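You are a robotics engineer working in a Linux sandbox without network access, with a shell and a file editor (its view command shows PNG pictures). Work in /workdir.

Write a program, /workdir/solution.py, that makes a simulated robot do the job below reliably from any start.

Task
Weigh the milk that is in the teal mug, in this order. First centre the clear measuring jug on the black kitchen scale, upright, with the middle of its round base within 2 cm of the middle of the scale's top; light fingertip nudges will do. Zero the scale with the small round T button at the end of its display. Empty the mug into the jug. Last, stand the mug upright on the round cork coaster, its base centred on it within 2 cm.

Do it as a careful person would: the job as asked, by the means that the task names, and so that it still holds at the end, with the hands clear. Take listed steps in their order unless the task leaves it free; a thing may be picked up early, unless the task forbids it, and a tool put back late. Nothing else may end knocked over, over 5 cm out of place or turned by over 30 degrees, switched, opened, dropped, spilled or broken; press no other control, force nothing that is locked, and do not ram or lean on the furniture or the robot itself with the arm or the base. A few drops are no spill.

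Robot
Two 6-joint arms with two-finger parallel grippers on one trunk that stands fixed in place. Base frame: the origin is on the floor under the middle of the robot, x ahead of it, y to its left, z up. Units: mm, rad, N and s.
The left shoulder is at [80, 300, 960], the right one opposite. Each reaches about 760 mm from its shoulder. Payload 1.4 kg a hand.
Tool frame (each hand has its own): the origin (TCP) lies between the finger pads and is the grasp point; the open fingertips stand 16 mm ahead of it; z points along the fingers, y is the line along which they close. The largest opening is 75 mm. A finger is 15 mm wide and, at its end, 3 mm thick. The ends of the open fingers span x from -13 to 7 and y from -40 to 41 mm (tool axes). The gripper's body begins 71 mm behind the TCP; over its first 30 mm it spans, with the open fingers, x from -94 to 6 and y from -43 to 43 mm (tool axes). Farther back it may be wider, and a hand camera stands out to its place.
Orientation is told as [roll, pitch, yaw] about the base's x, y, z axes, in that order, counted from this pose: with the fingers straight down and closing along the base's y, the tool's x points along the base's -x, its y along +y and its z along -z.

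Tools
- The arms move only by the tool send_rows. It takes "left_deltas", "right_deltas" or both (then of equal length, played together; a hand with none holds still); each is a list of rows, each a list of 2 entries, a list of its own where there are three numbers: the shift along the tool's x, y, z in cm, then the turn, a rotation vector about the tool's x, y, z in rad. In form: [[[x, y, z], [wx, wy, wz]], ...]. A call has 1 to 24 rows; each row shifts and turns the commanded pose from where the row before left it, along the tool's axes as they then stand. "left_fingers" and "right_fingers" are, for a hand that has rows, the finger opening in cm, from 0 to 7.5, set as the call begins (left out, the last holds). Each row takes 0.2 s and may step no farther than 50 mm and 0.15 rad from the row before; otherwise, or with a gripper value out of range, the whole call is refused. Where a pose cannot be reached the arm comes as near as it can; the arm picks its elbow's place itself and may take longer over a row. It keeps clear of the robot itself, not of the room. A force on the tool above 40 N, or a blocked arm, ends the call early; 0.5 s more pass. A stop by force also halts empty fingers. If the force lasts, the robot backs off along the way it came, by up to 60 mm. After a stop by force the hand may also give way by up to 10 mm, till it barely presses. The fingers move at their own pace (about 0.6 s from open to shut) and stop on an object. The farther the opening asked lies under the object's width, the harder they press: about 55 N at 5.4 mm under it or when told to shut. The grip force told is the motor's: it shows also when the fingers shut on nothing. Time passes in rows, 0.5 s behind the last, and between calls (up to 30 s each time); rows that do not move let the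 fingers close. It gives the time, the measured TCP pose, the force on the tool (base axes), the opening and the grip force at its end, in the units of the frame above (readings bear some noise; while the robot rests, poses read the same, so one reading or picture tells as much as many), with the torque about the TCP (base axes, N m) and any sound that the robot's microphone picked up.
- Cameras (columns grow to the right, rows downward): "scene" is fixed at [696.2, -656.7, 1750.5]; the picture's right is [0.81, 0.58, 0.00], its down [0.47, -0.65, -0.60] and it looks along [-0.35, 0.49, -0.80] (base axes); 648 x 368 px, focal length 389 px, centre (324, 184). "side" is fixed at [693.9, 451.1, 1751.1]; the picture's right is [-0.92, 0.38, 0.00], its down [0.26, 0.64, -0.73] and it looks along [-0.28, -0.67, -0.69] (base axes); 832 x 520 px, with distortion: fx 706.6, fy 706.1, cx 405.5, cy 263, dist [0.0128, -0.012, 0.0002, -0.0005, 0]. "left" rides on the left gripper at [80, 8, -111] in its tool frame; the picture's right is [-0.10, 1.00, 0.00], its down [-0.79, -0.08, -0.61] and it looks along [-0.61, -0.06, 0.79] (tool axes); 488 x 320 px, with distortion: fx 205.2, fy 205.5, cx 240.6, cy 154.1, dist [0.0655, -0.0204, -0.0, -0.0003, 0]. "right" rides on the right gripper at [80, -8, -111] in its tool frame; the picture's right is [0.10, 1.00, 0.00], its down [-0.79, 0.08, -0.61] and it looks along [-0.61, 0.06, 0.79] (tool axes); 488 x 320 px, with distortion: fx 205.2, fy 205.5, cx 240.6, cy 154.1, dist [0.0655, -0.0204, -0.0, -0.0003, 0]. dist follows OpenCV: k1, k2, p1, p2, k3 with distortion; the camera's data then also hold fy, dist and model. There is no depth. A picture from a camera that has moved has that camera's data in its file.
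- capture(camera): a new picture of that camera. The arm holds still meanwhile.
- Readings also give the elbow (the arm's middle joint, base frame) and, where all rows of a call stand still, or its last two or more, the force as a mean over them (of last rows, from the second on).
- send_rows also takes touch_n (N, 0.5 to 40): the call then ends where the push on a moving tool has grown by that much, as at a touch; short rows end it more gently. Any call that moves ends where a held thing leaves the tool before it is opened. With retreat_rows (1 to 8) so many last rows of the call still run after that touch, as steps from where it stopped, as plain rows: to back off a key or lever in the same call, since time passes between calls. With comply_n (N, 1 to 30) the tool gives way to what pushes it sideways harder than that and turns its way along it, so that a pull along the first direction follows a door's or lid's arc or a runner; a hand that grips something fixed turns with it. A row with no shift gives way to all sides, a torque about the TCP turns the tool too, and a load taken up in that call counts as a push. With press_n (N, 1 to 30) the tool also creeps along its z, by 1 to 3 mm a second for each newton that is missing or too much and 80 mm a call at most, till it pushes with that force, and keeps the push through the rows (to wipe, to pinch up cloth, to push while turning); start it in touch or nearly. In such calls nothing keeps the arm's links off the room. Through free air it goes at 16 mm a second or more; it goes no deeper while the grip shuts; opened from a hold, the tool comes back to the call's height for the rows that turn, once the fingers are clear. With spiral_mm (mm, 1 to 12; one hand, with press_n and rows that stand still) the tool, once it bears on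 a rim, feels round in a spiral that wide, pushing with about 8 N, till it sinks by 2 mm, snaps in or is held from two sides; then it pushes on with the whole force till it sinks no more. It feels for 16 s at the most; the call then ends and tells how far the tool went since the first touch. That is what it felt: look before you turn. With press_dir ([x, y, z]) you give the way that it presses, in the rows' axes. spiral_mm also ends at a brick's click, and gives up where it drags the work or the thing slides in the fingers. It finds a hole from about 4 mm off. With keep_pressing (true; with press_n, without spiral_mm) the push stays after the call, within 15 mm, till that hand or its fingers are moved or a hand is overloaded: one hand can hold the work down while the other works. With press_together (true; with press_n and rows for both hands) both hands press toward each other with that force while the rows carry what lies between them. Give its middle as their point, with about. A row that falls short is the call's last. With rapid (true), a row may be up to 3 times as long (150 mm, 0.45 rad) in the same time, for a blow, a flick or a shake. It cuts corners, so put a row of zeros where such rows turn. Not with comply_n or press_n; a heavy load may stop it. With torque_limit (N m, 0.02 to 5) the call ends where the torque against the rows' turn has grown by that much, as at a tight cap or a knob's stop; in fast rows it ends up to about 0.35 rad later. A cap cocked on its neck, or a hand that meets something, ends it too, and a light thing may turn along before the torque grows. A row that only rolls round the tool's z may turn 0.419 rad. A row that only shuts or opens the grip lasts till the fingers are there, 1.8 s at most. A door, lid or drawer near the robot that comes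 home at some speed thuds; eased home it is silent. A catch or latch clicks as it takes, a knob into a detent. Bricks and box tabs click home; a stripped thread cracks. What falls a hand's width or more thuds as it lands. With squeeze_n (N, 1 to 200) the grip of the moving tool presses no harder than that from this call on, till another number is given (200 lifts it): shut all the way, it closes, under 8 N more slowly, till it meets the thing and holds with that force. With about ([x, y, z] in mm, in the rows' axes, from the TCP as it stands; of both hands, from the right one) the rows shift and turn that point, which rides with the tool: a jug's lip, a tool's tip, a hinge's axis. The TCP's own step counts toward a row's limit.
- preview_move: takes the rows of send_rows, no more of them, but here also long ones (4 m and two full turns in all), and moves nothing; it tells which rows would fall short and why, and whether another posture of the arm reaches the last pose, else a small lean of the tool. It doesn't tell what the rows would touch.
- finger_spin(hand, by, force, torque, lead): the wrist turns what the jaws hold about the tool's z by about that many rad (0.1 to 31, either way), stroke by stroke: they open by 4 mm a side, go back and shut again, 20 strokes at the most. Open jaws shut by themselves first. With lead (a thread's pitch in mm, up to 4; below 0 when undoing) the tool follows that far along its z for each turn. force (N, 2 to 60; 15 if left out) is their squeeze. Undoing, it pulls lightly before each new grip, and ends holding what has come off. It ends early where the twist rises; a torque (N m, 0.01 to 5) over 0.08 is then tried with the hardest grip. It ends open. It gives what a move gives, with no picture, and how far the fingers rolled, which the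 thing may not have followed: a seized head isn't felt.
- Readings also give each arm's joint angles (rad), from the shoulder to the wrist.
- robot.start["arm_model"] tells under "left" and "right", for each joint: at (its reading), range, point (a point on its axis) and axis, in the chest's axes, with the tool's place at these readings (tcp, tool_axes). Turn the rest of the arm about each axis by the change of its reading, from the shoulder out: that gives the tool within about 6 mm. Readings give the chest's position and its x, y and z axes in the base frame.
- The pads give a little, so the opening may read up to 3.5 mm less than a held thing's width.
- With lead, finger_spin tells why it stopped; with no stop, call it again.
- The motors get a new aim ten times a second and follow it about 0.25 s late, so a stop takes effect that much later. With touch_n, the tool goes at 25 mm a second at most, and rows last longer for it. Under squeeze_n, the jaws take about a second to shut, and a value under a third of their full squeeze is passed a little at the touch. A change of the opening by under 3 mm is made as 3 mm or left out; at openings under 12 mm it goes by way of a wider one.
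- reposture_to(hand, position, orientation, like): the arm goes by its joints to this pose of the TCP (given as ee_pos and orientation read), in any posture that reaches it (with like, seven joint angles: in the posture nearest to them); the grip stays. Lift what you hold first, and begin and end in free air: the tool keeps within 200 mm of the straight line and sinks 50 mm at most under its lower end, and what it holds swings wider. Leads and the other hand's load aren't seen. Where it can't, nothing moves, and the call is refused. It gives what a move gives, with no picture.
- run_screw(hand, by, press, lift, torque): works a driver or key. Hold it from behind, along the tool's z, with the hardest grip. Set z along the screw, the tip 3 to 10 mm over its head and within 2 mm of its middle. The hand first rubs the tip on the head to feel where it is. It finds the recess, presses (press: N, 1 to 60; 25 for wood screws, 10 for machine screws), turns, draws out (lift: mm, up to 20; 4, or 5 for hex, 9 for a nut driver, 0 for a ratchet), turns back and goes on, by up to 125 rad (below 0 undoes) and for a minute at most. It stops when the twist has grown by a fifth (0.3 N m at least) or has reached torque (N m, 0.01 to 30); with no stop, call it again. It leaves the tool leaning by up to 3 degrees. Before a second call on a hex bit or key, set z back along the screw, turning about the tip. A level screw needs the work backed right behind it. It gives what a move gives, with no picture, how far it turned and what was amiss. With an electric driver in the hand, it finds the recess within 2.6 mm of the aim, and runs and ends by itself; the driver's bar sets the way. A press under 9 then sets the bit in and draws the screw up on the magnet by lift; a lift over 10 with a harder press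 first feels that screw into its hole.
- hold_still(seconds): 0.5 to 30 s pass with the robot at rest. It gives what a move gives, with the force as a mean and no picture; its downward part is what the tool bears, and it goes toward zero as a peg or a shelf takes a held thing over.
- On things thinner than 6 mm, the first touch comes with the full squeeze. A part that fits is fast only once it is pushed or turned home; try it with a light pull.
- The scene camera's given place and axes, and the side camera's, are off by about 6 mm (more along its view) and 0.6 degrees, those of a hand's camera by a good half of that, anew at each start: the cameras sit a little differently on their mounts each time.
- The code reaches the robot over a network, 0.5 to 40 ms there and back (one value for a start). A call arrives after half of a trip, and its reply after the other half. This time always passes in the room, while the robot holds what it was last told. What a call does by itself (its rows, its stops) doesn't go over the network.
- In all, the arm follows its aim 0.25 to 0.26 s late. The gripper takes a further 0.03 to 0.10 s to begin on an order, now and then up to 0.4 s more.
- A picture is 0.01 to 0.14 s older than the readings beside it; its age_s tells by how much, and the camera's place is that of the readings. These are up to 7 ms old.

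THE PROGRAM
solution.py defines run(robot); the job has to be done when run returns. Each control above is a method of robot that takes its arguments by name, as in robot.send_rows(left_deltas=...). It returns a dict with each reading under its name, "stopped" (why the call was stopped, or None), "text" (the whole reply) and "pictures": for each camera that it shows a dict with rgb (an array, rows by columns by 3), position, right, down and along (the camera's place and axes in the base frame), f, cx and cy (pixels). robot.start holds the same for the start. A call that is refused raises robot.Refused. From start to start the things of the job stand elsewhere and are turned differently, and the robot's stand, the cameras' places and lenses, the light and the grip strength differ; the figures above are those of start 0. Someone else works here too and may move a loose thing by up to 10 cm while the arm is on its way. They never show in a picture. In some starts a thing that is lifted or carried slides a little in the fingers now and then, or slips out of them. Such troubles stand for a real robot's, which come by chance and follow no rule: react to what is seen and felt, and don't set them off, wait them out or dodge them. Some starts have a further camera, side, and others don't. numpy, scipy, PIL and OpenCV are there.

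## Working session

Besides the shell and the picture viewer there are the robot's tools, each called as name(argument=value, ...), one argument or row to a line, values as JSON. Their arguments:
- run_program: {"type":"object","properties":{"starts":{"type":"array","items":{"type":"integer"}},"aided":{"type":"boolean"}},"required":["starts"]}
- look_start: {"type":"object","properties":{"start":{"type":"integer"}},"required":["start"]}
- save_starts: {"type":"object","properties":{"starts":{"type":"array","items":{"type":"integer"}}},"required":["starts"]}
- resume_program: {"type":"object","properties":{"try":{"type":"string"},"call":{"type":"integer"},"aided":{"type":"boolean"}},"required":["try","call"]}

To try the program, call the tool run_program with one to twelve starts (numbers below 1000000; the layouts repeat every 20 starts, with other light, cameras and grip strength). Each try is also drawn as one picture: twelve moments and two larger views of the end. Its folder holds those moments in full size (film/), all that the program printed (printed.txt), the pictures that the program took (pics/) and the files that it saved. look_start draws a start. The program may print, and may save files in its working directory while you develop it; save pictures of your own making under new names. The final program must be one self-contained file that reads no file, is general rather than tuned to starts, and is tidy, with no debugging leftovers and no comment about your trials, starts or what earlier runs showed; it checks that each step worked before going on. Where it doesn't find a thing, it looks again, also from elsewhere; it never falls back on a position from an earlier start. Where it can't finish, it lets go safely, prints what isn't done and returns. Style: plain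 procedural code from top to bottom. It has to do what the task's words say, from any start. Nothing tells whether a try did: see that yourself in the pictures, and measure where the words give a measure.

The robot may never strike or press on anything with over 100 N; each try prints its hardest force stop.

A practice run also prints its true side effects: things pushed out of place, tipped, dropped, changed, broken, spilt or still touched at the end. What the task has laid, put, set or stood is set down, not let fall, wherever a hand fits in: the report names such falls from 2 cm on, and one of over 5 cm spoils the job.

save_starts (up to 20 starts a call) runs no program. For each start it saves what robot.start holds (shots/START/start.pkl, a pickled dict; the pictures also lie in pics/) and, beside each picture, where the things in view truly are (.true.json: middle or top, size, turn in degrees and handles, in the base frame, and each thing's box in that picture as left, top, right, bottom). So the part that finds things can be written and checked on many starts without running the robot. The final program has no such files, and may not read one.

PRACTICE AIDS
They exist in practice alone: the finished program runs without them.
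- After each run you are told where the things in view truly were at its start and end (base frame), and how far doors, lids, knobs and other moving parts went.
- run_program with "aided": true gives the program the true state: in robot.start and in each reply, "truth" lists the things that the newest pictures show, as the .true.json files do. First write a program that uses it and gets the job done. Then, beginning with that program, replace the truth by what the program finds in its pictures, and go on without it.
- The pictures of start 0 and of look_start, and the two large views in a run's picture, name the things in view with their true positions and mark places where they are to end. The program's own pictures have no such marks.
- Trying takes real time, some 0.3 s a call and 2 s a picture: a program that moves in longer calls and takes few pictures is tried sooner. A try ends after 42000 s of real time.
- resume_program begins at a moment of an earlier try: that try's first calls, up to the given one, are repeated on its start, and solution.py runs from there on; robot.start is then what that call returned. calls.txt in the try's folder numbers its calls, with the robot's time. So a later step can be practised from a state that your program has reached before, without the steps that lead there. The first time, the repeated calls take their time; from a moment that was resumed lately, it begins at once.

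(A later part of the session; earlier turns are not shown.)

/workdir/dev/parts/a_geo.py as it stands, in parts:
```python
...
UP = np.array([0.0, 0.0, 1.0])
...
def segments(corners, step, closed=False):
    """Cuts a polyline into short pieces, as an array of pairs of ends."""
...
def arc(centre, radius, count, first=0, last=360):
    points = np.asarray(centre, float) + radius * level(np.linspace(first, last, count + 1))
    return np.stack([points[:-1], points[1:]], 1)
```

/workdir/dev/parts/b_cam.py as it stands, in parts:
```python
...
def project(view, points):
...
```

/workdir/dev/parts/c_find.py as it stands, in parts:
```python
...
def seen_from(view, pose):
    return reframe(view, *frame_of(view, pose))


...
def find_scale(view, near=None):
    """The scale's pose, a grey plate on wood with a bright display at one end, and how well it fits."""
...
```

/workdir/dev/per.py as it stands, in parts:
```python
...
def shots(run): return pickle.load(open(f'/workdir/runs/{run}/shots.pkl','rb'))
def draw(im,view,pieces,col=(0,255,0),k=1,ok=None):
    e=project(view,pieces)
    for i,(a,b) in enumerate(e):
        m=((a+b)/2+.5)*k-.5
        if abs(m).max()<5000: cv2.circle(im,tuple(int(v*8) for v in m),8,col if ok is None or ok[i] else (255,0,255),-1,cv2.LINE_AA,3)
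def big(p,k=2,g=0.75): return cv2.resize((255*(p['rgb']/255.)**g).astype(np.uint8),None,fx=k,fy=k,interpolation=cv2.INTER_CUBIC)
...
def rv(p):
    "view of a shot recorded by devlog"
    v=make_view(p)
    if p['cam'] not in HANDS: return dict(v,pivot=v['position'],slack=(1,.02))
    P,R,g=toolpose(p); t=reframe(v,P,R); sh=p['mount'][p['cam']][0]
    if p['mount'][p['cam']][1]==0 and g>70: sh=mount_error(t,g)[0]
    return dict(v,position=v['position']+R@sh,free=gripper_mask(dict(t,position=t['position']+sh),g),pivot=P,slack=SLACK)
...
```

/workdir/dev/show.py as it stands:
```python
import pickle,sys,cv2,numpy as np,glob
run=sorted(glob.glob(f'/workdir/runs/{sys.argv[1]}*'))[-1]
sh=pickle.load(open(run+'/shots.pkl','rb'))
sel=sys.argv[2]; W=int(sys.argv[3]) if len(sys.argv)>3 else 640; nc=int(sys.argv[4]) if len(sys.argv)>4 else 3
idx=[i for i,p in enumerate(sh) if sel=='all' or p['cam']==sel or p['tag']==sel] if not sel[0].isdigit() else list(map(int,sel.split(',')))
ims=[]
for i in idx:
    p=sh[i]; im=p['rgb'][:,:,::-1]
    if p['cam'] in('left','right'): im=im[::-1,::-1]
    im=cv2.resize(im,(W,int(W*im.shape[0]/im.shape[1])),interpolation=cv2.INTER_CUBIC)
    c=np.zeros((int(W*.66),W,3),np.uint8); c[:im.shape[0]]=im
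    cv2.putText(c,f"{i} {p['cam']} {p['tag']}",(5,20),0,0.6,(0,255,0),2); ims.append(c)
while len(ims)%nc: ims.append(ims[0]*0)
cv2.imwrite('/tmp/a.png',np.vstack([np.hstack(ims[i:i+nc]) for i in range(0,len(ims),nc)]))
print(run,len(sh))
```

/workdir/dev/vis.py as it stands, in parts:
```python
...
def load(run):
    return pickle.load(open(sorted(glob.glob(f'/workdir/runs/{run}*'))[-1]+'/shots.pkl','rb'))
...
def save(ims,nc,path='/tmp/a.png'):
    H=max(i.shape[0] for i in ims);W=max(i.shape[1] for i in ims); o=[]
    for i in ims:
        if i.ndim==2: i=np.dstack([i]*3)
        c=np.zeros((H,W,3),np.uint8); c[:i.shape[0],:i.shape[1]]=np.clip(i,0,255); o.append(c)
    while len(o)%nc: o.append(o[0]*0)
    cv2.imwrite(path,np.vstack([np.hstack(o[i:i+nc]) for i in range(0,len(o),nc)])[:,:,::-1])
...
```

```bash
cd /workdir/runs/009_start0; wc log.txt; grep -v "shot\|miss" log.txt | cut -c1-150 | head -150
```

```text
  428  4757 24589 log.txt
   see scale [507.6 -46.4   1.3  -0.8  -0.   -0. ] 0.87
      seen-true [ 7.7  3.6 -0.8]
   see mug [ 679.6 -348.1    0.     0.2   -0.    -0. ] 0.92 0.84
      seen-true [8.6 4.4 0.2]
   travel 0 0
    3   5.1 l [ 337.3   67.7 1055.5] e [-2.6  2.5  0.1] [0.2 0.3 0. ] F [-5.1, 5.6, -5.0] g 75.0 0.1
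   see scale [496.8 -64.3  -1.6   8.1  -1.2  -2.3] 0.66
      seen-true [  1.7 -16.9  17.4]
   see jug [ 39.1 -50.8  18. ] 0.3 0.2 true (array([ 38., -45.]), 90.0, 0)
## slide jug call 4
   travel 0 0
    7  10.8 r [ 332.2 -154.1 1068.7] e [-1.6 -1.   0.1] [-0.1  0.3  0.1] F [4.2, 0.9, 3.5] g 75.0 0.0
   see scale [508.3 -46.1  -0.5   2.9  -0.2  -1.5] 0.99
      seen-true [11.9  3.5  7.1]
   jug yaw 90.41 az 45 pitch 44.07
   travel 0 0
    9  14.6 r [ 439.5 -119.5 1130.9] e [-3.6 -0.6 -1.3] [-0.3  0.3 -0.3] F [-0.8, 1.1, -0.4] g 52.1 0.1
   10  15.7 r [ 506.1  -56.6 1133. ] e [-0.7 -1.3  3.8] [ 0.1 -0.8  0.1] F [-9.6, -3.6, -8.7] g 52.1 0.0
   11  16.4 r [ 507.8  -55.4 1128.7] e [ 0.3 -1.5  3.3] [ 0.  -0.7  0.1] F [-6.0, -3.4, -6.2] g 52.1 0.0
   see scale [496.1 -64.   -1.6   9.8  -1.   -2.1] 0.67
      seen-true [  0.7 -16.1  18. ]
   see jug [ 40.7 -51.6  18. ] 0.31 0.24 true (array([ 38., -45.]), 90.0, 0)
   13  20.3 r [ 508.   -55.9 1080.7] e [ 1.2 -0.6 -3.5] [-0.4  0.7 -0.2] F [9.5, 4.6, 7.1] g 52.1 0.1
   14  21.0 r [ 506.6  -55.3 1083. ] e [ 1.  -0.7 -4.7] [-0.3  0.8 -0. ] F [9.5, 5.1, 6.3] g 52.1 0.0
   15  24.1 r [ 504.4  -56.2 1083.5] e [0. 0. 0.] [0. 0. 0.] F [4.2, 1.8, 3.3] g 4.5 21.3
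   travel 0 0
   16  24.8 l [ 332.    46.7 1075.5] e [-0.9  1.3  1.3] [-0.3 -0.1 -0.2] F [-4.0, 5.6, -5.4] g 75.0 0.0
   see scale [496.5 -64.1  -1.5   9.6  -1.4  -1.9] 0.84
      seen-true [  1.3 -17.5  17.8]
   see jug [ 52.4 -51.6  18. ] 0.35 0.27 true (array([ 51.3, -45.8]), 99.0, 3)
   18  29.2 r [ 456.    -4.9 1084.2] e [ 3.6 -0.8 -2.3] [-0.5 -0.1 -0.1] F [5.3, 2.4, 4.3] g 4.5 21.8
   19  29.9 r [ 453.    -4.6 1084.2] e [ 4.1 -1.4 -4.6] [-0.5  0.1 -0.4] F [5.6, 1.9, 3.2] g 4.5 21.9
   see scale [496.3 -64.3  -1.5   9.4  -1.4  -2.1] 0.83
      seen-true [  1.4 -17.7  18.2]
   see jug [ 3.2  3.2 18. ] 0.38 0.28 true (array([0.1, 4.1]), 98.0, 3)
   21  32.8 r [ 453.3   -6.8 1084.3] e [3.6 1.  0.1] [ 0.  -0.2 -0.3] F [6.9, 4.8, 4.1] g 4.5 22.3
   22  33.5 r [ 450.8   -7.2 1084.1] e [ 4.6  1.6 -0. ] [ 0.2 -0.5 -0.4] F [3.8, 3.3, 4.1] g 4.5 22.1
   see scale [496.3 -64.1  -1.5   9.7  -1.4  -2. ] 0.84
      seen-true [  1.3 -17.7  18.4]
   see jug [ 1.9  1.  18. ] 0.38 0.29 true (array([-1.9,  2.1]), 98.0, 3)
   24  37.6 r [ 451.2   -7.6 1083.8] e [0. 0. 0.] [0. 0. 0.] F [-0.5, 0.8, 0.0] g 44.5 0.1
   25  38.8 r [ 450.2   -8.4 1134.3] e [-1.  -0.8  2.5] [ 0.1 -0.3 -0.1] F [-8.6, -5.5, -9.1] g 44.5 0.0
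   26  39.9 r [ 380.5  -76.5 1130.8] e [ 0.   1.8 -1. ] [-0.3  0.4 -0.2] F [3.9, 3.0, 5.0] g 44.5 0.1
   travel 0 0
   27  41.4 r [ 345.  -130.5 1064.6] e [1.  2.2 6.3] [ 0.7 -1.1  0.6] F [-3.6, -2.6, -2.0] g 74.5 0.0
   see scale [497.  -63.4  -1.5   9.2  -1.6  -1.9] 0.83
      seen-true [  1.8 -17.2  18. ]
   see jug [ 2.5  0.8 18. ] 0.4 0.28 true (array([0.1, 0.1]), 98.0, 0)
## tare call 28
   travel 0 0
   29  45.0 r [ 336.9 -151.7 1070.1] e [3.1 1.7 1. ] [-0.  -0.4 -0.2] F [3.3, 1.4, 3.2] g 74.5 0.1
   see scale [508.6 -47.4  -0.6   1.6  -0.1  -1.2] 0.97
      seen-true [11.5  2.4  5. ]
   travel 0 0
   31  48.5 r [ 417.  -105.2  985. ] e [ 1.3 -0.7  6.9] [ 0.4 -0.7 -0.1] F [-2.3, -1.9, 1.8] g 0.0 41.8
   32  49.2 r [ 415.5 -104.7  976.4] e [ 1.2 -0.8  5.1] [ 0.2 -0.4  0. ] F [0.7, -0.8, 2.8] g 0.0 41.7
   33  50.3 r [ 417.3 -103.6  959.9] e [2.4 0.1 6.7] [ 0.4 -0.8  0. ] F [0.6, -0.1, 2.6] g 0.0 42.0
   34  51.2 r [ 416.5 -105.8  986.1] e [ 0.8 -1.3 -7. ] [-0.4  0.6  0. ] F [-1.0, -0.6, -4.2] g 0.0 42.1
   travel 0 0
   35  52.3 r [ 343.5 -134.8 1057.1] e [-0.1 -1.   0.9] [ 0.  -0.8  0. ] F [-0.9, 0.8, -0.2] g 74.5 0.1
   travel 0 0
   36  53.0 l [ 343.6   62.  1059. ] e [-0.2 -2.  -2.2] [0.6 0.5 0. ] F [4.6, -6.5, 4.7] g 75.0 0.1
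   see scale [497.7 -61.7  -1.6  10.6  -1.5  -2. ] 0.71
      seen-true [  2.2 -14.9  19.5]
   heard 
## tare call 37
   see scale [508.3 -48.4  -0.5   2.3   0.2  -0.9] 0.94
      seen-true [10.5  2.1  5.3]
   travel 0 0
   39  58.6 r [ 416.2 -104.3  984. ] e [1.3 1.  5.5] [ 0.7 -0.5  0.2] F [0.0, 1.3, 2.3] g 0.0 42.2
   40  59.3 r [ 415.3 -106.2  978.1] e [1.7 0.1 5. ] [ 0.7 -0.4 -0. ] F [0.4, 0.6, 2.0] g 0.0 42.3
   41  60.6 r [ 418.3 -103.7  959.3] e [4.8 1.6 8.7] [ 0.9 -1.3 -0.1] F [2.3, 0.8, 2.0] g 0.0 41.9
   42  61.5 r [ 414.3 -106.1  988.1] e [-0.6 -0.8 -5.4] [-0.2  0.5 -0.2] F [-0.3, -0.4, -4.6] g 0.0 41.8
   travel 0 0
   43  62.6 r [ 342.6 -136.5 1055.3] e [ 0.  -2.4 -1.2] [-0.2 -0.4 -0.1] F [-3.3, -3.3, -4.1] g 75.0 0.0
   see scale [497.9 -61.5  -1.4  10.   -1.3  -2.1] 0.77
      seen-true [  2.4 -14.4  18.5]
   heard 
## tare call 44
   see scale [507.8 -48.1  -0.5   2.2   0.2  -1. ] 0.95
      seen-true [10.1  2.3  5.5]
   travel 0 0
   46  68.5 r [ 416.  -105.   984.6] e [1.5 0.  6. ] [ 0.5 -0.3 -0.2] F [-0.2, 0.3, 2.8] g 0.0 42.7
   47  69.2 r [ 413.9 -106.1  976.9] e [ 1.  -1.   4.3] [ 0.6 -0.2 -0.4] F [0.9, -0.3, 2.5] g 0.0 42.2
   48  70.5 r [ 418.6 -103.1  958.4] e [ 4.7  0.9 10.8] [ 1.1 -1.4 -0.2] F [-1.2, -1.0, 2.7] g 0.0 42.0
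   49  71.4 r [ 414.6 -106.6  987.7] e [ 0.1 -1.6 -5.9] [-0.2  0.7 -0.3] F [-2.5, -1.7, -3.3] g 0.0 42.6
   travel 0 0
   50  72.5 r [ 341.5 -135.7 1057.1] e [-0.7 -1.8  0.4] [-0.  -0.4 -0.1] F [-4.7, -3.4, -5.2] g 74.8 0.0
   see scale [498.1 -61.8  -1.4   9.2  -1.5  -2. ] 0.78
      seen-true [  2.5 -15.   18.1]
   heard 
## tare call 51
   see scale [507.7 -47.   -0.4   2.3   0.1  -1. ] 0.95
      seen-true [10.   3.3  5.5]
   travel 0 0
   53  78.1 r [ 415.6 -104.9  984.9] e [ 1.2 -0.8  6.2] [ 0.7 -0.4 -0.4] F [0.3, 0.1, 3.2] g 0.0 42.3
   54  78.8 r [ 414.1 -104.2  977.5] e [ 0.9 -0.9  5. ] [ 0.7 -0.3 -0.4] F [-2.2, -2.3, -1.0] g 0.0 42.2
   !! None [('heard', 'click')]
   55  80.1 r [ 419.1 -101.4  957.4] e [ 5.2  1.7 12.7] [ 1.  -1.9  0. ] F [-0.3, -0.4, 4.3] g 0.0 42.7
   56  81.0 r [ 414.2 -105.5  988.7] e [-0.2 -1.4 -5. ] [-0.3  0.3  0. ] F [-2.4, -2.2, -4.0] g 0.0 42.3
   travel 0 0
   57  82.2 r [ 342.3 -135.1 1056.8] e [ 0.2 -2.3  0.1] [ 0.  -0.3 -0. ] F [-5.2, -2.4, -5.9] g 74.8 0.0
   see scale [498.  -61.7  -1.5   9.   -1.5  -2.1] 0.79
      seen-true [  2.5 -15.1  18.1]
   heard click
## take mug call 58
   travel 0 0
   59  86.8 r [ 551.5 -339.1 1029.9] e [-4.2 -0.7  1. ] [-0.4  0.4  0. ] F [0.7, 0.9, 1.0] g 74.8 0.1
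   see mug [ 672.  -355.1    0.     6.1   -0.8   -1.2] 0.87 0.83
      seen-true [ 3.1 -4.   8.8]
   handle 90 0.63 expected None
   mug yaw 90.0 true (array([ 671. , -352.5,  920. ]), 90.0, 0)
## turn mug call 60
   plan -40.0 -1 28 60.0
   travel 0 0
   61  88.7 r [ 578.8 -277.9 1042.1] e [-0.1 -1.2  4.6] [ 0.2 -0.5  0.1] F [-1.7, -2.0, -1.4] g 74.8 0.0
   see mug [ 666.1 -348.1    0.     4.4   -1.4   -2.7] 0.88 0.65
      seen-true [ 0.5  1.6 10.4]
   handle 91 0.59 expected 90.0
   mug yaw 91.0 true (array([ 671. , -352.5,  920. ]), 90.0, 0)
   63  90.7 r [ 647.5 -380.5 1067.3] e [-1.5  0.5  6. ] [ 0.1 -0.9 -0.4] F [-13.1, -1.0, -5.6] g 35.8 0.1
   64  91.4 r [ 649.5 -381.9 1063. ] e [-1.  -0.4  7.8] [ 0.2 -1.  -0. ] F [-7.2, 0.5, -3.2] g 35.8 0.1
   66  92.6 r [ 649.8 -380.9 1011.9] e [ 0.8  0.1 -4.4] [0.1 0.8 0.2] F [7.0, 1.3, 1.9] g 35.8 0.0
   67  93.4 r [ 650.1 -380.5 1013.1] e [ 1.9  0.6 -7.5] [0.1 1.  0.2] F [10.7, 0.5, 2.4] g 35.8 0.0
   68  94.1 r [ 649.6 -381.9 1016.7] e [ 2.5 -0.4 -7.1] [-0.   1.   0.2] F [5.8, 0.7, 0.6] g 35.8 0.1
   70  96.4 r [ 649.8 -380.7 1017.8] e [0. 0. 0.] [0. 0. 0.] F [0.9, 1.0, -0.9] g 8.7 36.8
   71 100.1 r [ 685.  -379.7 1019.2] e [-1.   1.1 -1.8] [ 0.3  0.4 -0.7] F [-12.4, 4.6, -5.2] g 8.4 35.6
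   turned (array([ 674.4, -347.6,  918. ]), 147.0, 3)
   74 101.7 r [ 685.2 -379.2 1019.4] e [0. 0. 0.] [0. 0. 0.] F [0.5, -0.1, 0.5] g 36.4 0.0
   75 102.8 r [ 684.4 -378.8 1072.8] e [-0.8  0.4  5.4] [-0.3 -0.8  0.1] F [-12.4, 3.1, -5.9] g 36.4 0.1
   76 103.9 r [ 593.  -414.5 1064.9] e [ 1.8 -1.1 -2.5] [ 0.3  0.6 -0.5] F [8.2, -2.6, 1.8] g 36.4 0.1
## take mug call 76
   travel 0 0
   77 105.2 r [ 551.3 -343.4 1035.2] e [ 3.7 -2.1 -3.9] [-0.2  0.1  0.2] F [3.7, -1.2, 1.1] g 75.0 0.1
   see mug [ 674.9 -351.2   -0.     5.1   -0.5   -1.7] 0.78 0.67
      seen-true [ 1.9 -2.2  8.8]
   handle 145 0.38 expected 151.0
   mug yaw 145.0 true (array([ 676.2, -349.9,  920. ]), 146.0, 0)
   travel 0 0
   79 107.2 r [ 569.7 -280.7 1008.5] e [-3.7 -1.9 -0.8] [-0.1  0.6  0.6] F [-9.1, -3.3, -3.6] g 75.0 0.1
   see mug [ 669.7 -345.5    0.    10.     0.7    0.7] 0.77 0.81
      seen-true [-7.4  5.3  8.1]
   handle 0 0.0 expected 145.0
   handle side 0.95 0.82 147 0.53
   mug yaw 147.0 true (array([ 676.2, -349.9,  920. ]), 146.0, 0)
   82 108.3 r [ 583.6 -288.9  998.4] e [0.5 0.4 9.9] [-0.  -1.1 -0.2] F [0.8, 0.3, 3.8] g 50.1 0.0
   83 109.0 r [ 582.8 -289.9  986.9] e [ 0.2 -0.3  8.3] [-0.1 -1.  -0.2] F [1.2, 1.1, 1.7] g 50.1 0.0
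   84 110.3 r [ 620.1 -313.8  988.5] e [-0.8 -0.1  4. ] [ 0.1 -0.6 -0.4] F [-8.3, -0.4, -2.9] g 50.1 0.1
   85 111.0 r [ 620.7 -313.6  985.1] e [-1.  -0.   4.6] [ 0.2 -0.7 -0.4] F [-6.3, -0.8, -0.5] g 50.1 0.0
   at handle (array([ 676.2, -349.9,  920. ]), 146.0, 0)
```

View /workdir/runs/009_start0/film.png

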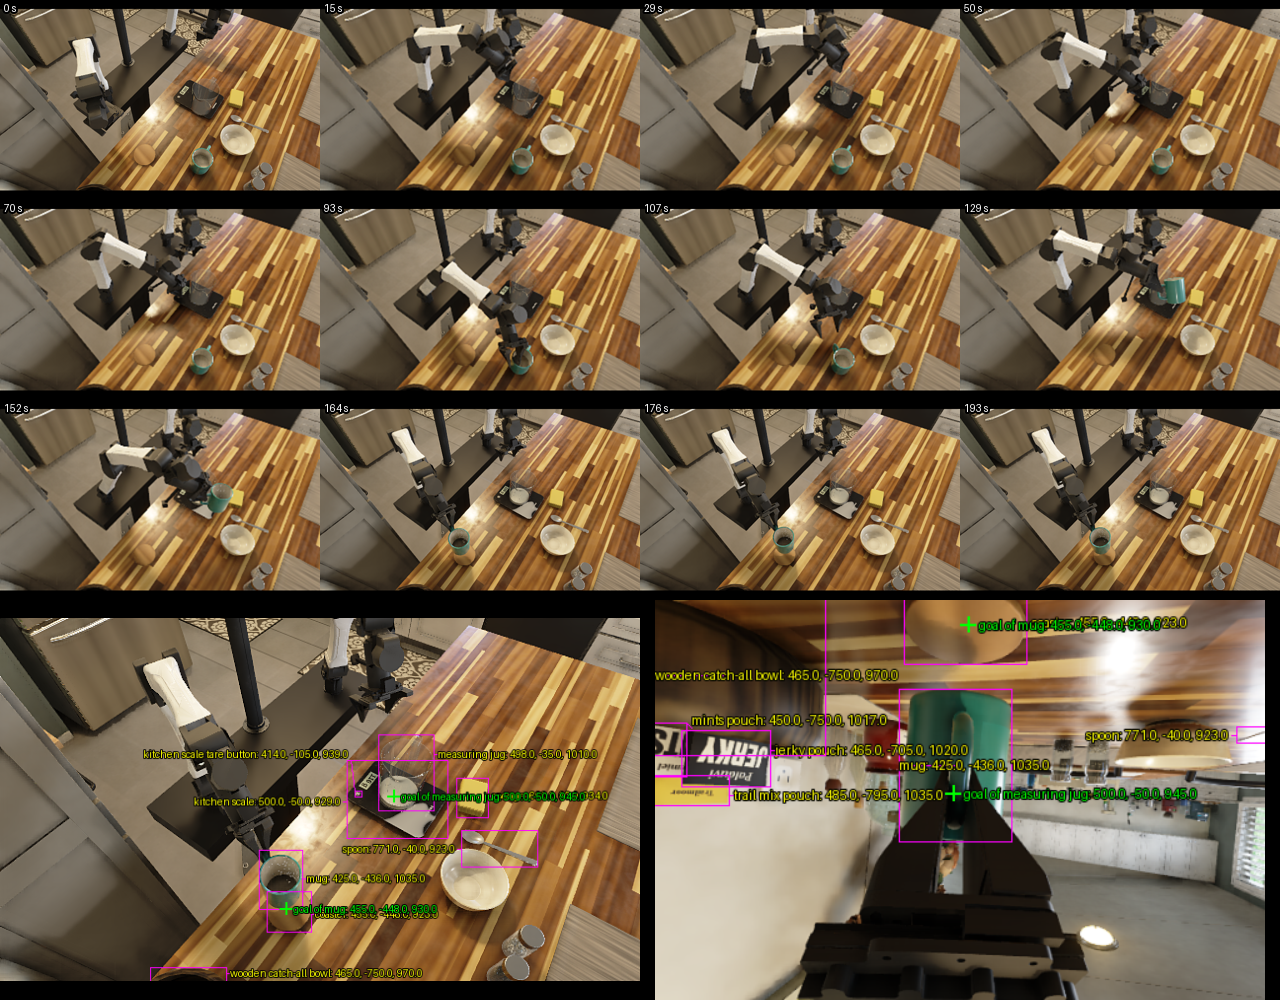

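```bash
cd /workdir/runs/009_start0; grep -v "shot" log.txt | cut -c1-170 | awk '/at handle/{f=1} f' | head -88; grep shot log.txt | tr -s ' \n' ' ' | sed 's/shot //g'
```

```text
   at handle (array([ 676.2, -349.9,  920. ]), 146.0, 0)
   88 112.6 r [ 620.5 -314.   985.3] e [0. 0. 0.] [0. 0. 0.] F [-5.4, -0.7, -0.2] g 10.4 55.3
   in hand [-5.9  0.6  0.  -7.   0.   2.6] 0.57 0.46
   gripped (array([ 677.5, -349.3,  919. ]), 148.0, 1)
   90 114.0 r [ 605.1 -312.8  999.4] e [-15.8   0.9 -30.1] [-0.1  6.2  0.6] F [-12.8, -1.4, -8.3] g 10.4 54.8
      miss [15.8 -0.9 30.1] [ 0.1 -6.2 -0.6] lead [0. 0. 0.] [0. 0. 0.]
   91 115.0 r [ 620.8 -310.6 1020.9] e [-15.9   4.  -38.7] [0.3 8.1 1.5] F [2.0, 0.8, -2.6] g 10.4 55.2
      miss [ 0.1 -3.1  8.6] [-0.4 -2.  -0.9] lead [15.8 -0.9 30.1] [ 0.1 -6.2 -0.6]
   92 115.8 r [ 625.2 -313.7 1026.3] e [-11.6   4.  -41.9] [0.3 8.2 1.7] F [2.4, 0.3, -2.7] g 10.4 55.1
      miss [-4.3  0.   3.2] [ 0.  -0.1 -0.2] lead [15.9 -4.  38.7] [-0.3 -8.1 -1.5]
   lifted (array([ 681.5, -348.3,  958. ]), 148.0, 1)
   in hand [ 1.5 -0.5  0.   3.8 -0.2  1.5] 0.7 0.44
## pour call 94
   see scale [497.7 -62.1  -1.6   9.2  -1.4  -2.1] 0.79
      seen-true [  2.3 -15.2  18.2]
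   see jug [ 1.6 -3.3 18. ] 0.31 0.22 true (array([0.1, 0.1]), 98.0, 0)
   pour (np.float64(0.09574280417634289), 40, 105)
   travel 0 0
   96 121.2 r [ 589.6 -203.3 1147.3] e [ -8.   -3.1 -31.7] [-1.   6.9 -1.3] F [-8.8, 0.5, -10.7] g 10.4 55.0
      miss [-7.9  7.1 -7. ] [1.5 1.2 2.7] lead [15.9 -4.  38.7] [-0.3 -8.1 -1.5]
   97 121.9 r [ 584.8 -197.9 1128.2] e [ -4.9  -4.7 -43.9] [-1.6  8.5 -1.7] F [14.2, 0.7, 5.3] g 10.4 55.0
      miss [-3.1  1.7 12.1] [ 0.4 -1.6  0.4] lead [ 8.   3.1 31.7] [ 1.2 -6.9  1.2]
   98 122.6 r [ 583.6 -196.6 1135.8] e [ -3.   -5.1 -48.4] [-1.7  8.8 -1.8] F [-3.4, 1.4, -9.1] g 10.4 54.6
      miss [-1.9  0.4  4.5] [ 0.1 -0.3  0.1] lead [ 4.9  4.7 43.9] [ 1.6 -8.5  1.6]
   in hand [ 1.9  0.7 -0.   0.4  1.   0.9] 0.65 0.6
   before (array([ 632.7, -154.2, 1065. ]), -139.0, 3)
  102 124.7 r [ 564.1 -182.5 1147.5] e [ -6.1  -5.  -48.6] [-1.1  9.8 -0.9] F [11.1, 0.7, 3.2] g 10.4 54.8
      miss [1.2 0.3 4.7] [-0.6 -1.3 -0.6] lead [ 4.9  4.7 43.9] [ 1.6 -8.5  1.6]
      lip [ 68.4 -49.3 220.8] tilt 13.64 mid [ 597.3 -158.  1139. ] true ([601.0, -157.0, 1128.0], 12)
  105 126.9 r [ 528.7 -156.7 1146.5] e [ -5.8  -4.2 -53.7] [-2.3 10.2 -0.4] F [9.0, 2.9, 2.7] g 10.4 54.8
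      miss [ 0.9 -0.5  9.8] [ 0.5 -1.7 -1.3] lead [ 4.9  4.7 43.9] [ 1.6 -8.5  1.6]
      lip [ 26.8 -19.3 209.5] tilt 28.94 mid [ 563.  -132.9 1141.1] true ([567.0, -130.0, 1129.0], 27)
  108 128.9 r [ 529.1 -153.5 1131.9] e [ -2.9  -2.8 -57.7] [-2.9 10.6 -0.2] F [6.1, 2.0, 0.0] g 10.4 54.4
      miss [-2.  -1.9 13.8] [ 1.2 -2.2 -1.5] lead [ 4.9  4.7 43.9] [ 1.6 -8.5  1.6]
  109 129.8 r [ 528.2 -155.6 1132.4] e [ -1.7  -3.  -58.3] [-3.5 10.4 -0.2] F [7.7, 4.3, 0.8] g 10.4 54.4
      miss [-1.1  0.2 13.3] [ 0.7 -0.1 -0. ] lead [ 2.9  2.8 45. ] [  2.8 -10.3   0.2]
  110 130.5 r [ 527.3 -154.6 1132.8] e [ -1.5  -2.1 -57.9] [-3.7 10.3  0. ] F [3.8, 1.8, -2.6] g 10.4 55.1
      miss [-0.2 -0.8 12.9] [ 0.2  0.  -0.2] lead [ 1.7  3.  45. ] [  3.5 -10.3   0.1]
  111 131.2 r [ 526.7 -155.4 1132.2] e [ -1.8  -2.1 -58.5] [-3.8 10.3  0.1] F [3.7, 0.4, -3.6] g 10.4 54.5
      miss [ 0.4 -0.  13.5] [ 0.2  0.  -0. ] lead [ 1.5  2.1 45. ] [  3.7 -10.3  -0. ]
      lip [ 22.5 -16.  185.3] tilt 45.11 mid [ 562.1 -132.6 1132.1] true ([567.0, -129.0, 1120.0], 43)
  114 133.3 r [ 529.3 -151.9 1131.7] e [  2.9  -0.2 -57.1] [-3.7 10.2 -0.1] F [4.0, 0.9, -1.2] g 10.4 55.5
      miss [-4.7 -1.9 12.1] [-0.1  0.1  0.2] lead [ 1.8  2.1 45. ] [  3.8 -10.3  -0.1]
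  115 134.0 r [ 525.6 -153.6 1128.3] e [  3.8  -0.1 -60.5] [-3.6 10.4 -0.3] F [5.0, 0.6, -3.3] g 10.4 55.4
      miss [-1.  -0.2 15.5] [-0.  -0.2  0.2] lead [-2.9  0.2 45. ] [  3.7 -10.2   0.1]
  116 134.7 r [ 525.2 -153.6 1129.2] e [  4.4   0.1 -59.6] [-3.6 10.5 -0.4] F [4.9, 1.4, -2.5] g 10.4 54.6
      miss [-0.6 -0.2 14.6] [-0.1 -0.2  0.1] lead [-3.8  0.1 45. ] [  3.7 -10.3   0.3]
  117 135.5 r [ 523.9 -153.5 1129.4] e [  3.6   0.3 -59.4] [-3.6 10.1 -0.2] F [1.1, -0.1, -5.9] g 10.4 55.1
      miss [ 0.7 -0.3 14.4] [ 0.   0.2 -0.2] lead [-4.4 -0.1 45. ] [  3.6 -10.3   0.4]
      lip [ 18.7 -13.5 171.5] tilt 60.21 mid [ 558.8 -130.3 1133.6] true ([566.0, -127.0, 1122.0], 58)
  120 137.6 r [ 521.7 -151.1 1144. ] e [  5.5  -0.4 -44.8] [-2.9  8.4 -0.1] F [-1.8, -0.8, -0.9] g 10.4 55.3
      miss [-1.9  0.7 -0.2] [-0.7  1.7 -0.1] lead [-3.6 -0.3 45. ] [  3.6 -10.1   0.2]
      lip [ 18.5 -12.  176.1] tilt 75.97 mid [ 555.1 -127.2 1153.3] true ([564.0, -124.0, 1144.0], 74)
  123 139.6 r [ 518.6 -145.8 1159.2] e [  9.5  -0.  -33.8] [-2.3  7.  -0.4] F [2.6, 0.7, 0.0] g 10.4 55.2
      miss [ -5.8   0.4 -11.2] [-1.3  3.1  0.2] lead [-3.6 -0.3 45. ] [  3.6 -10.1   0.2]
  124 140.5 r [ 514.2 -144.8 1143.6] e [ 10.9   0.6 -38.2] [-2.5  6.6 -0.2] F [7.1, 2.4, -4.4] g 10.1 54.8
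      miss [-1.4 -0.6  4.4] [ 0.2  0.3 -0.2] lead [-9.5  0.  33.8] [ 2.3 -7.   0.4]
      lip [ 14.4  -8.6 164.4] tilt 90.38 mid [ 545.7 -119.2 1155. ] true ([556.0, -115.0, 1147.0], 89)
  127 143.0 r [ 501.1 -130.8 1165.5] e [ 11.9   4.8 -28.2] [-2.   6.2  0. ] F [0.0, -0.2, -0.6] g 10.1 55.1
      miss [-2.4 -4.8 -5.6] [-0.3  0.7 -0.5] lead [-9.5  0.  33.8] [ 2.3 -7.   0.4]
      lip [ 10.5  -0.6 175.1] tilt 112.41 mid [ 528.2 -102.3 1180.7] true ([539.0, -96.0, 1175.0], 111)
  131 151.7 r [ 568.  -198.6 1152. ] e [ -5.3  -4.1 -21.9] [-1.4  4.2 -1. ] F [-11.9, 0.9, -11.6] g 10.1 55.1
      miss [ 14.8   4.1 -11.9] [-0.8  2.8  0.6] lead [-9.5  0.  33.8] [ 2.3 -7.   0.4]
  132 152.4 r [ 584.2 -195.1 1141.4] e [ -3.9  -4.8 -20.6] [-0.9  4.4 -0.9] F [-7.4, 0.0, -7.4] g 10.1 54.8
      miss [-1.4  0.6 -1.3] [-0.6 -0.2 -0.1] lead [ 5.3  4.1 21.9] [ 1.5 -4.2  1. ]
   in hand [-0.8 -2.1  0.  -1.8 -1.2  0.1] 0.7 0.68
## stand call 134
   see coaster [ 621.  -394.1    0.     0.    -0.    -0. ] 0.34
      seen-true [166.   53.9   0.1]
   travel 0 0
  136 154.8 r [ 536.6 -377.  1043.6] e [ -9.7   0.7 -33.9] [0.8 6.7 0.2] F [7.8, -1.4, 1.0] g 10.1 55.1
      miss [ 4.4 -4.9 12.1] [-2.3 -2.5 -1.1] lead [ 5.3  4.1 21.9] [ 1.5 -4.2  1. ]
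  137 155.6 r [ 540.7 -382.1 1052.5] e [-10.    0.5 -37.1] [ 1.4  7.  -0.2] F [7.2, -2.7, -0.3] g 10.1 54.7
      miss [0.3 0.2 3.2] [-0.6 -0.4  0.3] lead [ 9.7 -0.7 33.9] [-0.8 -6.7 -0.1]
   see coaster [ 712.2 -301.5   -0.    12.3   -2.1   -2.6] 0.17
      seen-true [262.5 142.3  17.4]
   see coaster [ 458.6 -442.3    0.    -0.1   -0.    -0. ] 0.43
      seen-true [ 3.6  5.7 -0.1]
   travel 0 0
  140 157.7 r [ 384.8 -415.2 1066.6] e [ -6.9   1.7 -22.8] [ 1.5  4.9 -0.3] F [3.6, -0.5, -0.4] g 10.1 55.1
      miss [ -2.8  -1.  -11.1] [-0.7  1.8  0.4] lead [ 9.7 -0.7 33.9] [-0.8 -6.7 -0.1]
  141 158.3 r [ 379.7 -414.8 1055.8] e [ -9.2   3.1 -22.5] [ 2.2  4.9 -0.3] F [4.6, 0.0, 0.3] g 10.1 55.6
      miss [ 2.3 -1.4 -0.3] [-0.7  0.   0. ] lead [ 6.9 -1.7 22.8] [-1.5 -4.9  0.3]
   see coaster [ 541.6 -588.1    0.     0.2    0.6    1.4] 0.21
      seen-true [  83.4 -138.5   -5.5]
   travel 0 0
  143 159.8 r [ 386.7 -302.6 1086.2] e [-10.2  -1.  -25.7] [ 0.6  5.5 -0.1] F [-1.6, -1.8, -7.7] g 10.1 54.7
      miss [3.3 2.7 2.9] [ 0.9 -0.7 -0.3] lead [ 6.9 -1.7 22.8] [-1.5 -4.9  0.3]
 0 side 1 side 2 left 3 side 4 scene 5 right 6 left 7 left 8 left 9 left 10 left 11 right 12 left 13 right 14 left 15 right 16 left 17 right 18 left 19 right 20 right 21 right 22 right 23 right 24 side 25 right 26 right 27 side 28 right 29 side 30 right 31 side 32 right 33 left 34 right 35 left 36 side 37 left 38 side 39 left 40 side 41 left 42 side 43 left 44 side 45 left 46 side 47 left 48 side 49 left 50 side 51 left 52 right 53 side 54 right 55 scene 56 right 57 side 58 right 59 right 60 scene 61 right 62 right 63 right 64 side 65 right 66 scene 67 right 68 right 69 side 70 right 71 scene 72 right 73 right 74 right 75 side 76 right 77 right 78 scene 79 right 80 right 81 right 
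```

```bash
cd /workdir/dev; python show.py 009 28,29,30,32,37,39,41,43,45,47,49,58 420 4; cp /tmp/a.png /tmp/b.png; python - <<'E'
import pickle,cv2,numpy as np
sh=pickle.load(open('/workdir/runs/009_start0/shots.pkl','rb'))
ims=[cv2.resize(sh[i]['rgb'][170:500,220:520,::-1],None,fx=1.4,fy=1.4,interpolation=cv2.INTER_CUBIC) for i in(36,38,40,42,44,46,48,50)]
cv2.imwrite('/tmp/a.png',np.vstack([np.hstack(ims[:4]),np.hstack(ims[4:])]))
E
```

```text
/workdir/runs/009_start0 82
```

View /tmp/a.png

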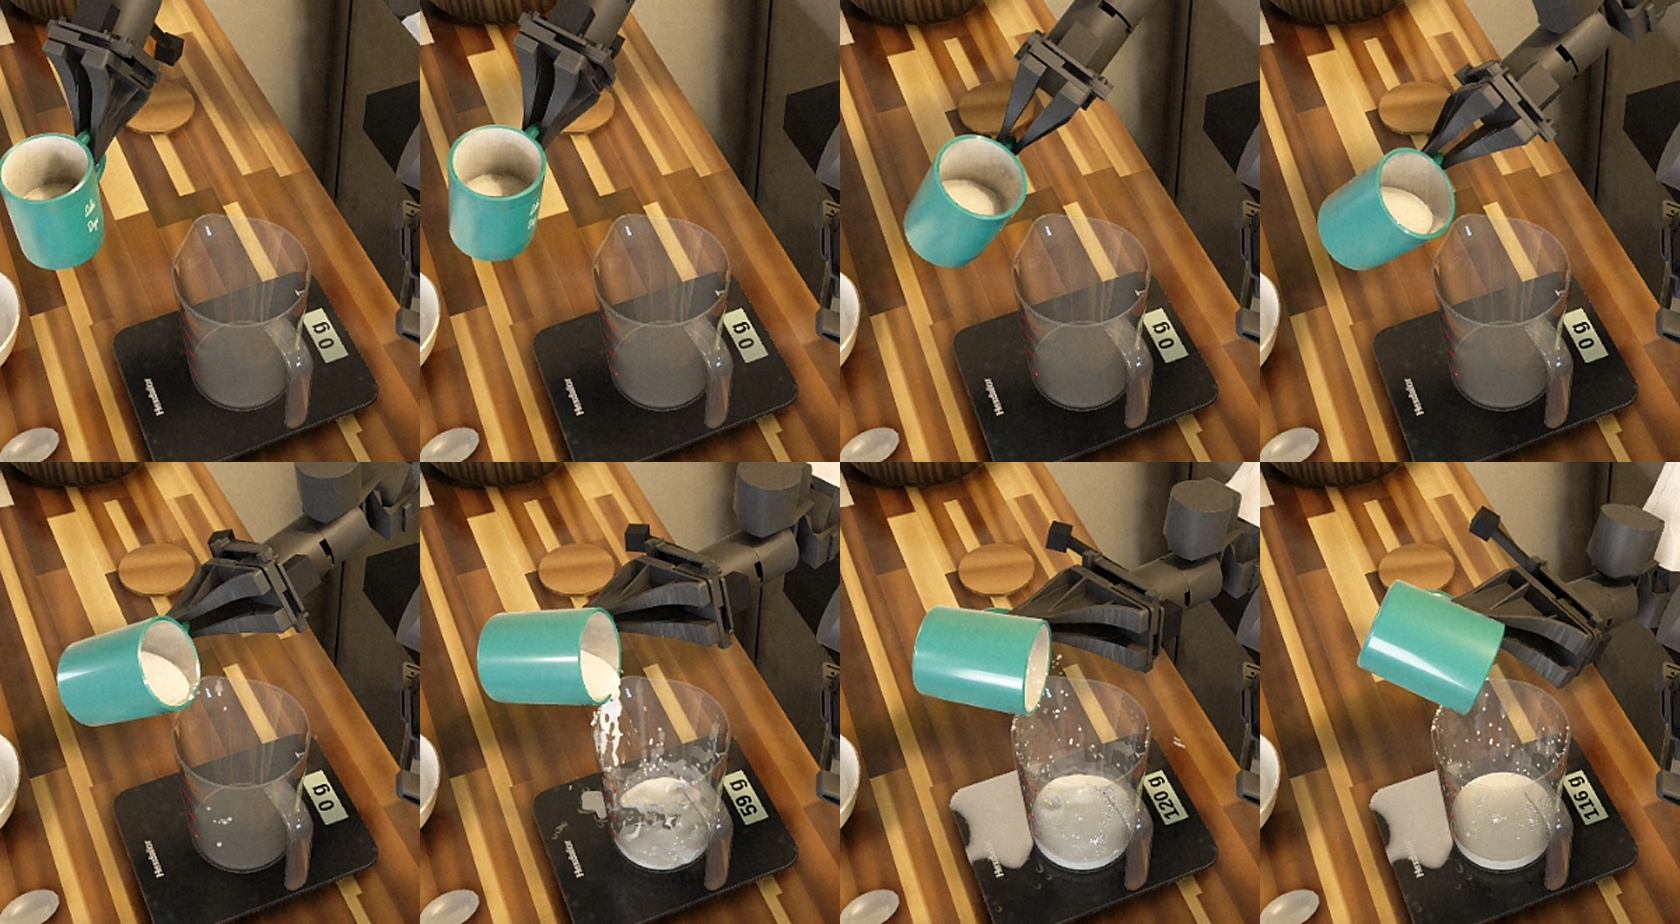

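View /tmp/b.png

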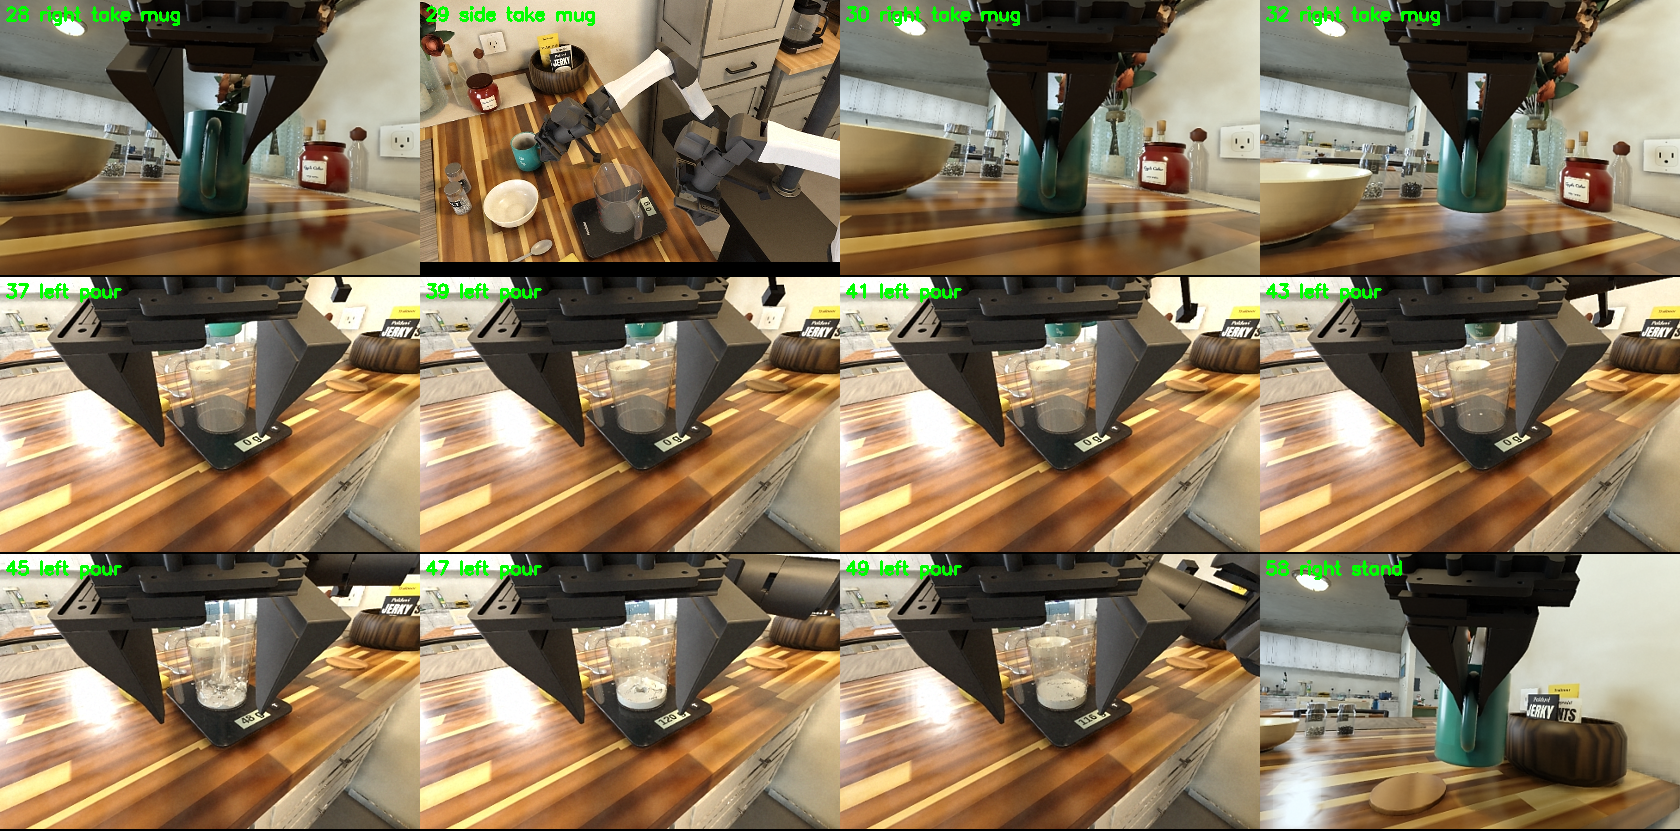

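```bash
cd /workdir/dev; cat > t39.py <<'E'
from per import *
sh=shots('009_start0'); ims=[]
for i in (44,46,48):
    p=sh[i]; v=rv(p); x,q=find_scale(v,[500,-50]); w=seen_from(v,x); k=4; im=big(p,k,1)
    draw(im,w,segments([[31,-27,203],[31,-27,18]],8),k=k,col=(255,0,0)); draw(im,w,arc(UP*163,60,40),k=k)
    ims.append(cv2.getRectSubPix(im,(600,800),tuple(project(w,np.array([20,-20,120.]))*k)))
save(ims,3)
E
OMP_NUM_THREADS=1 python t39.py
```

```text
(no output)
```

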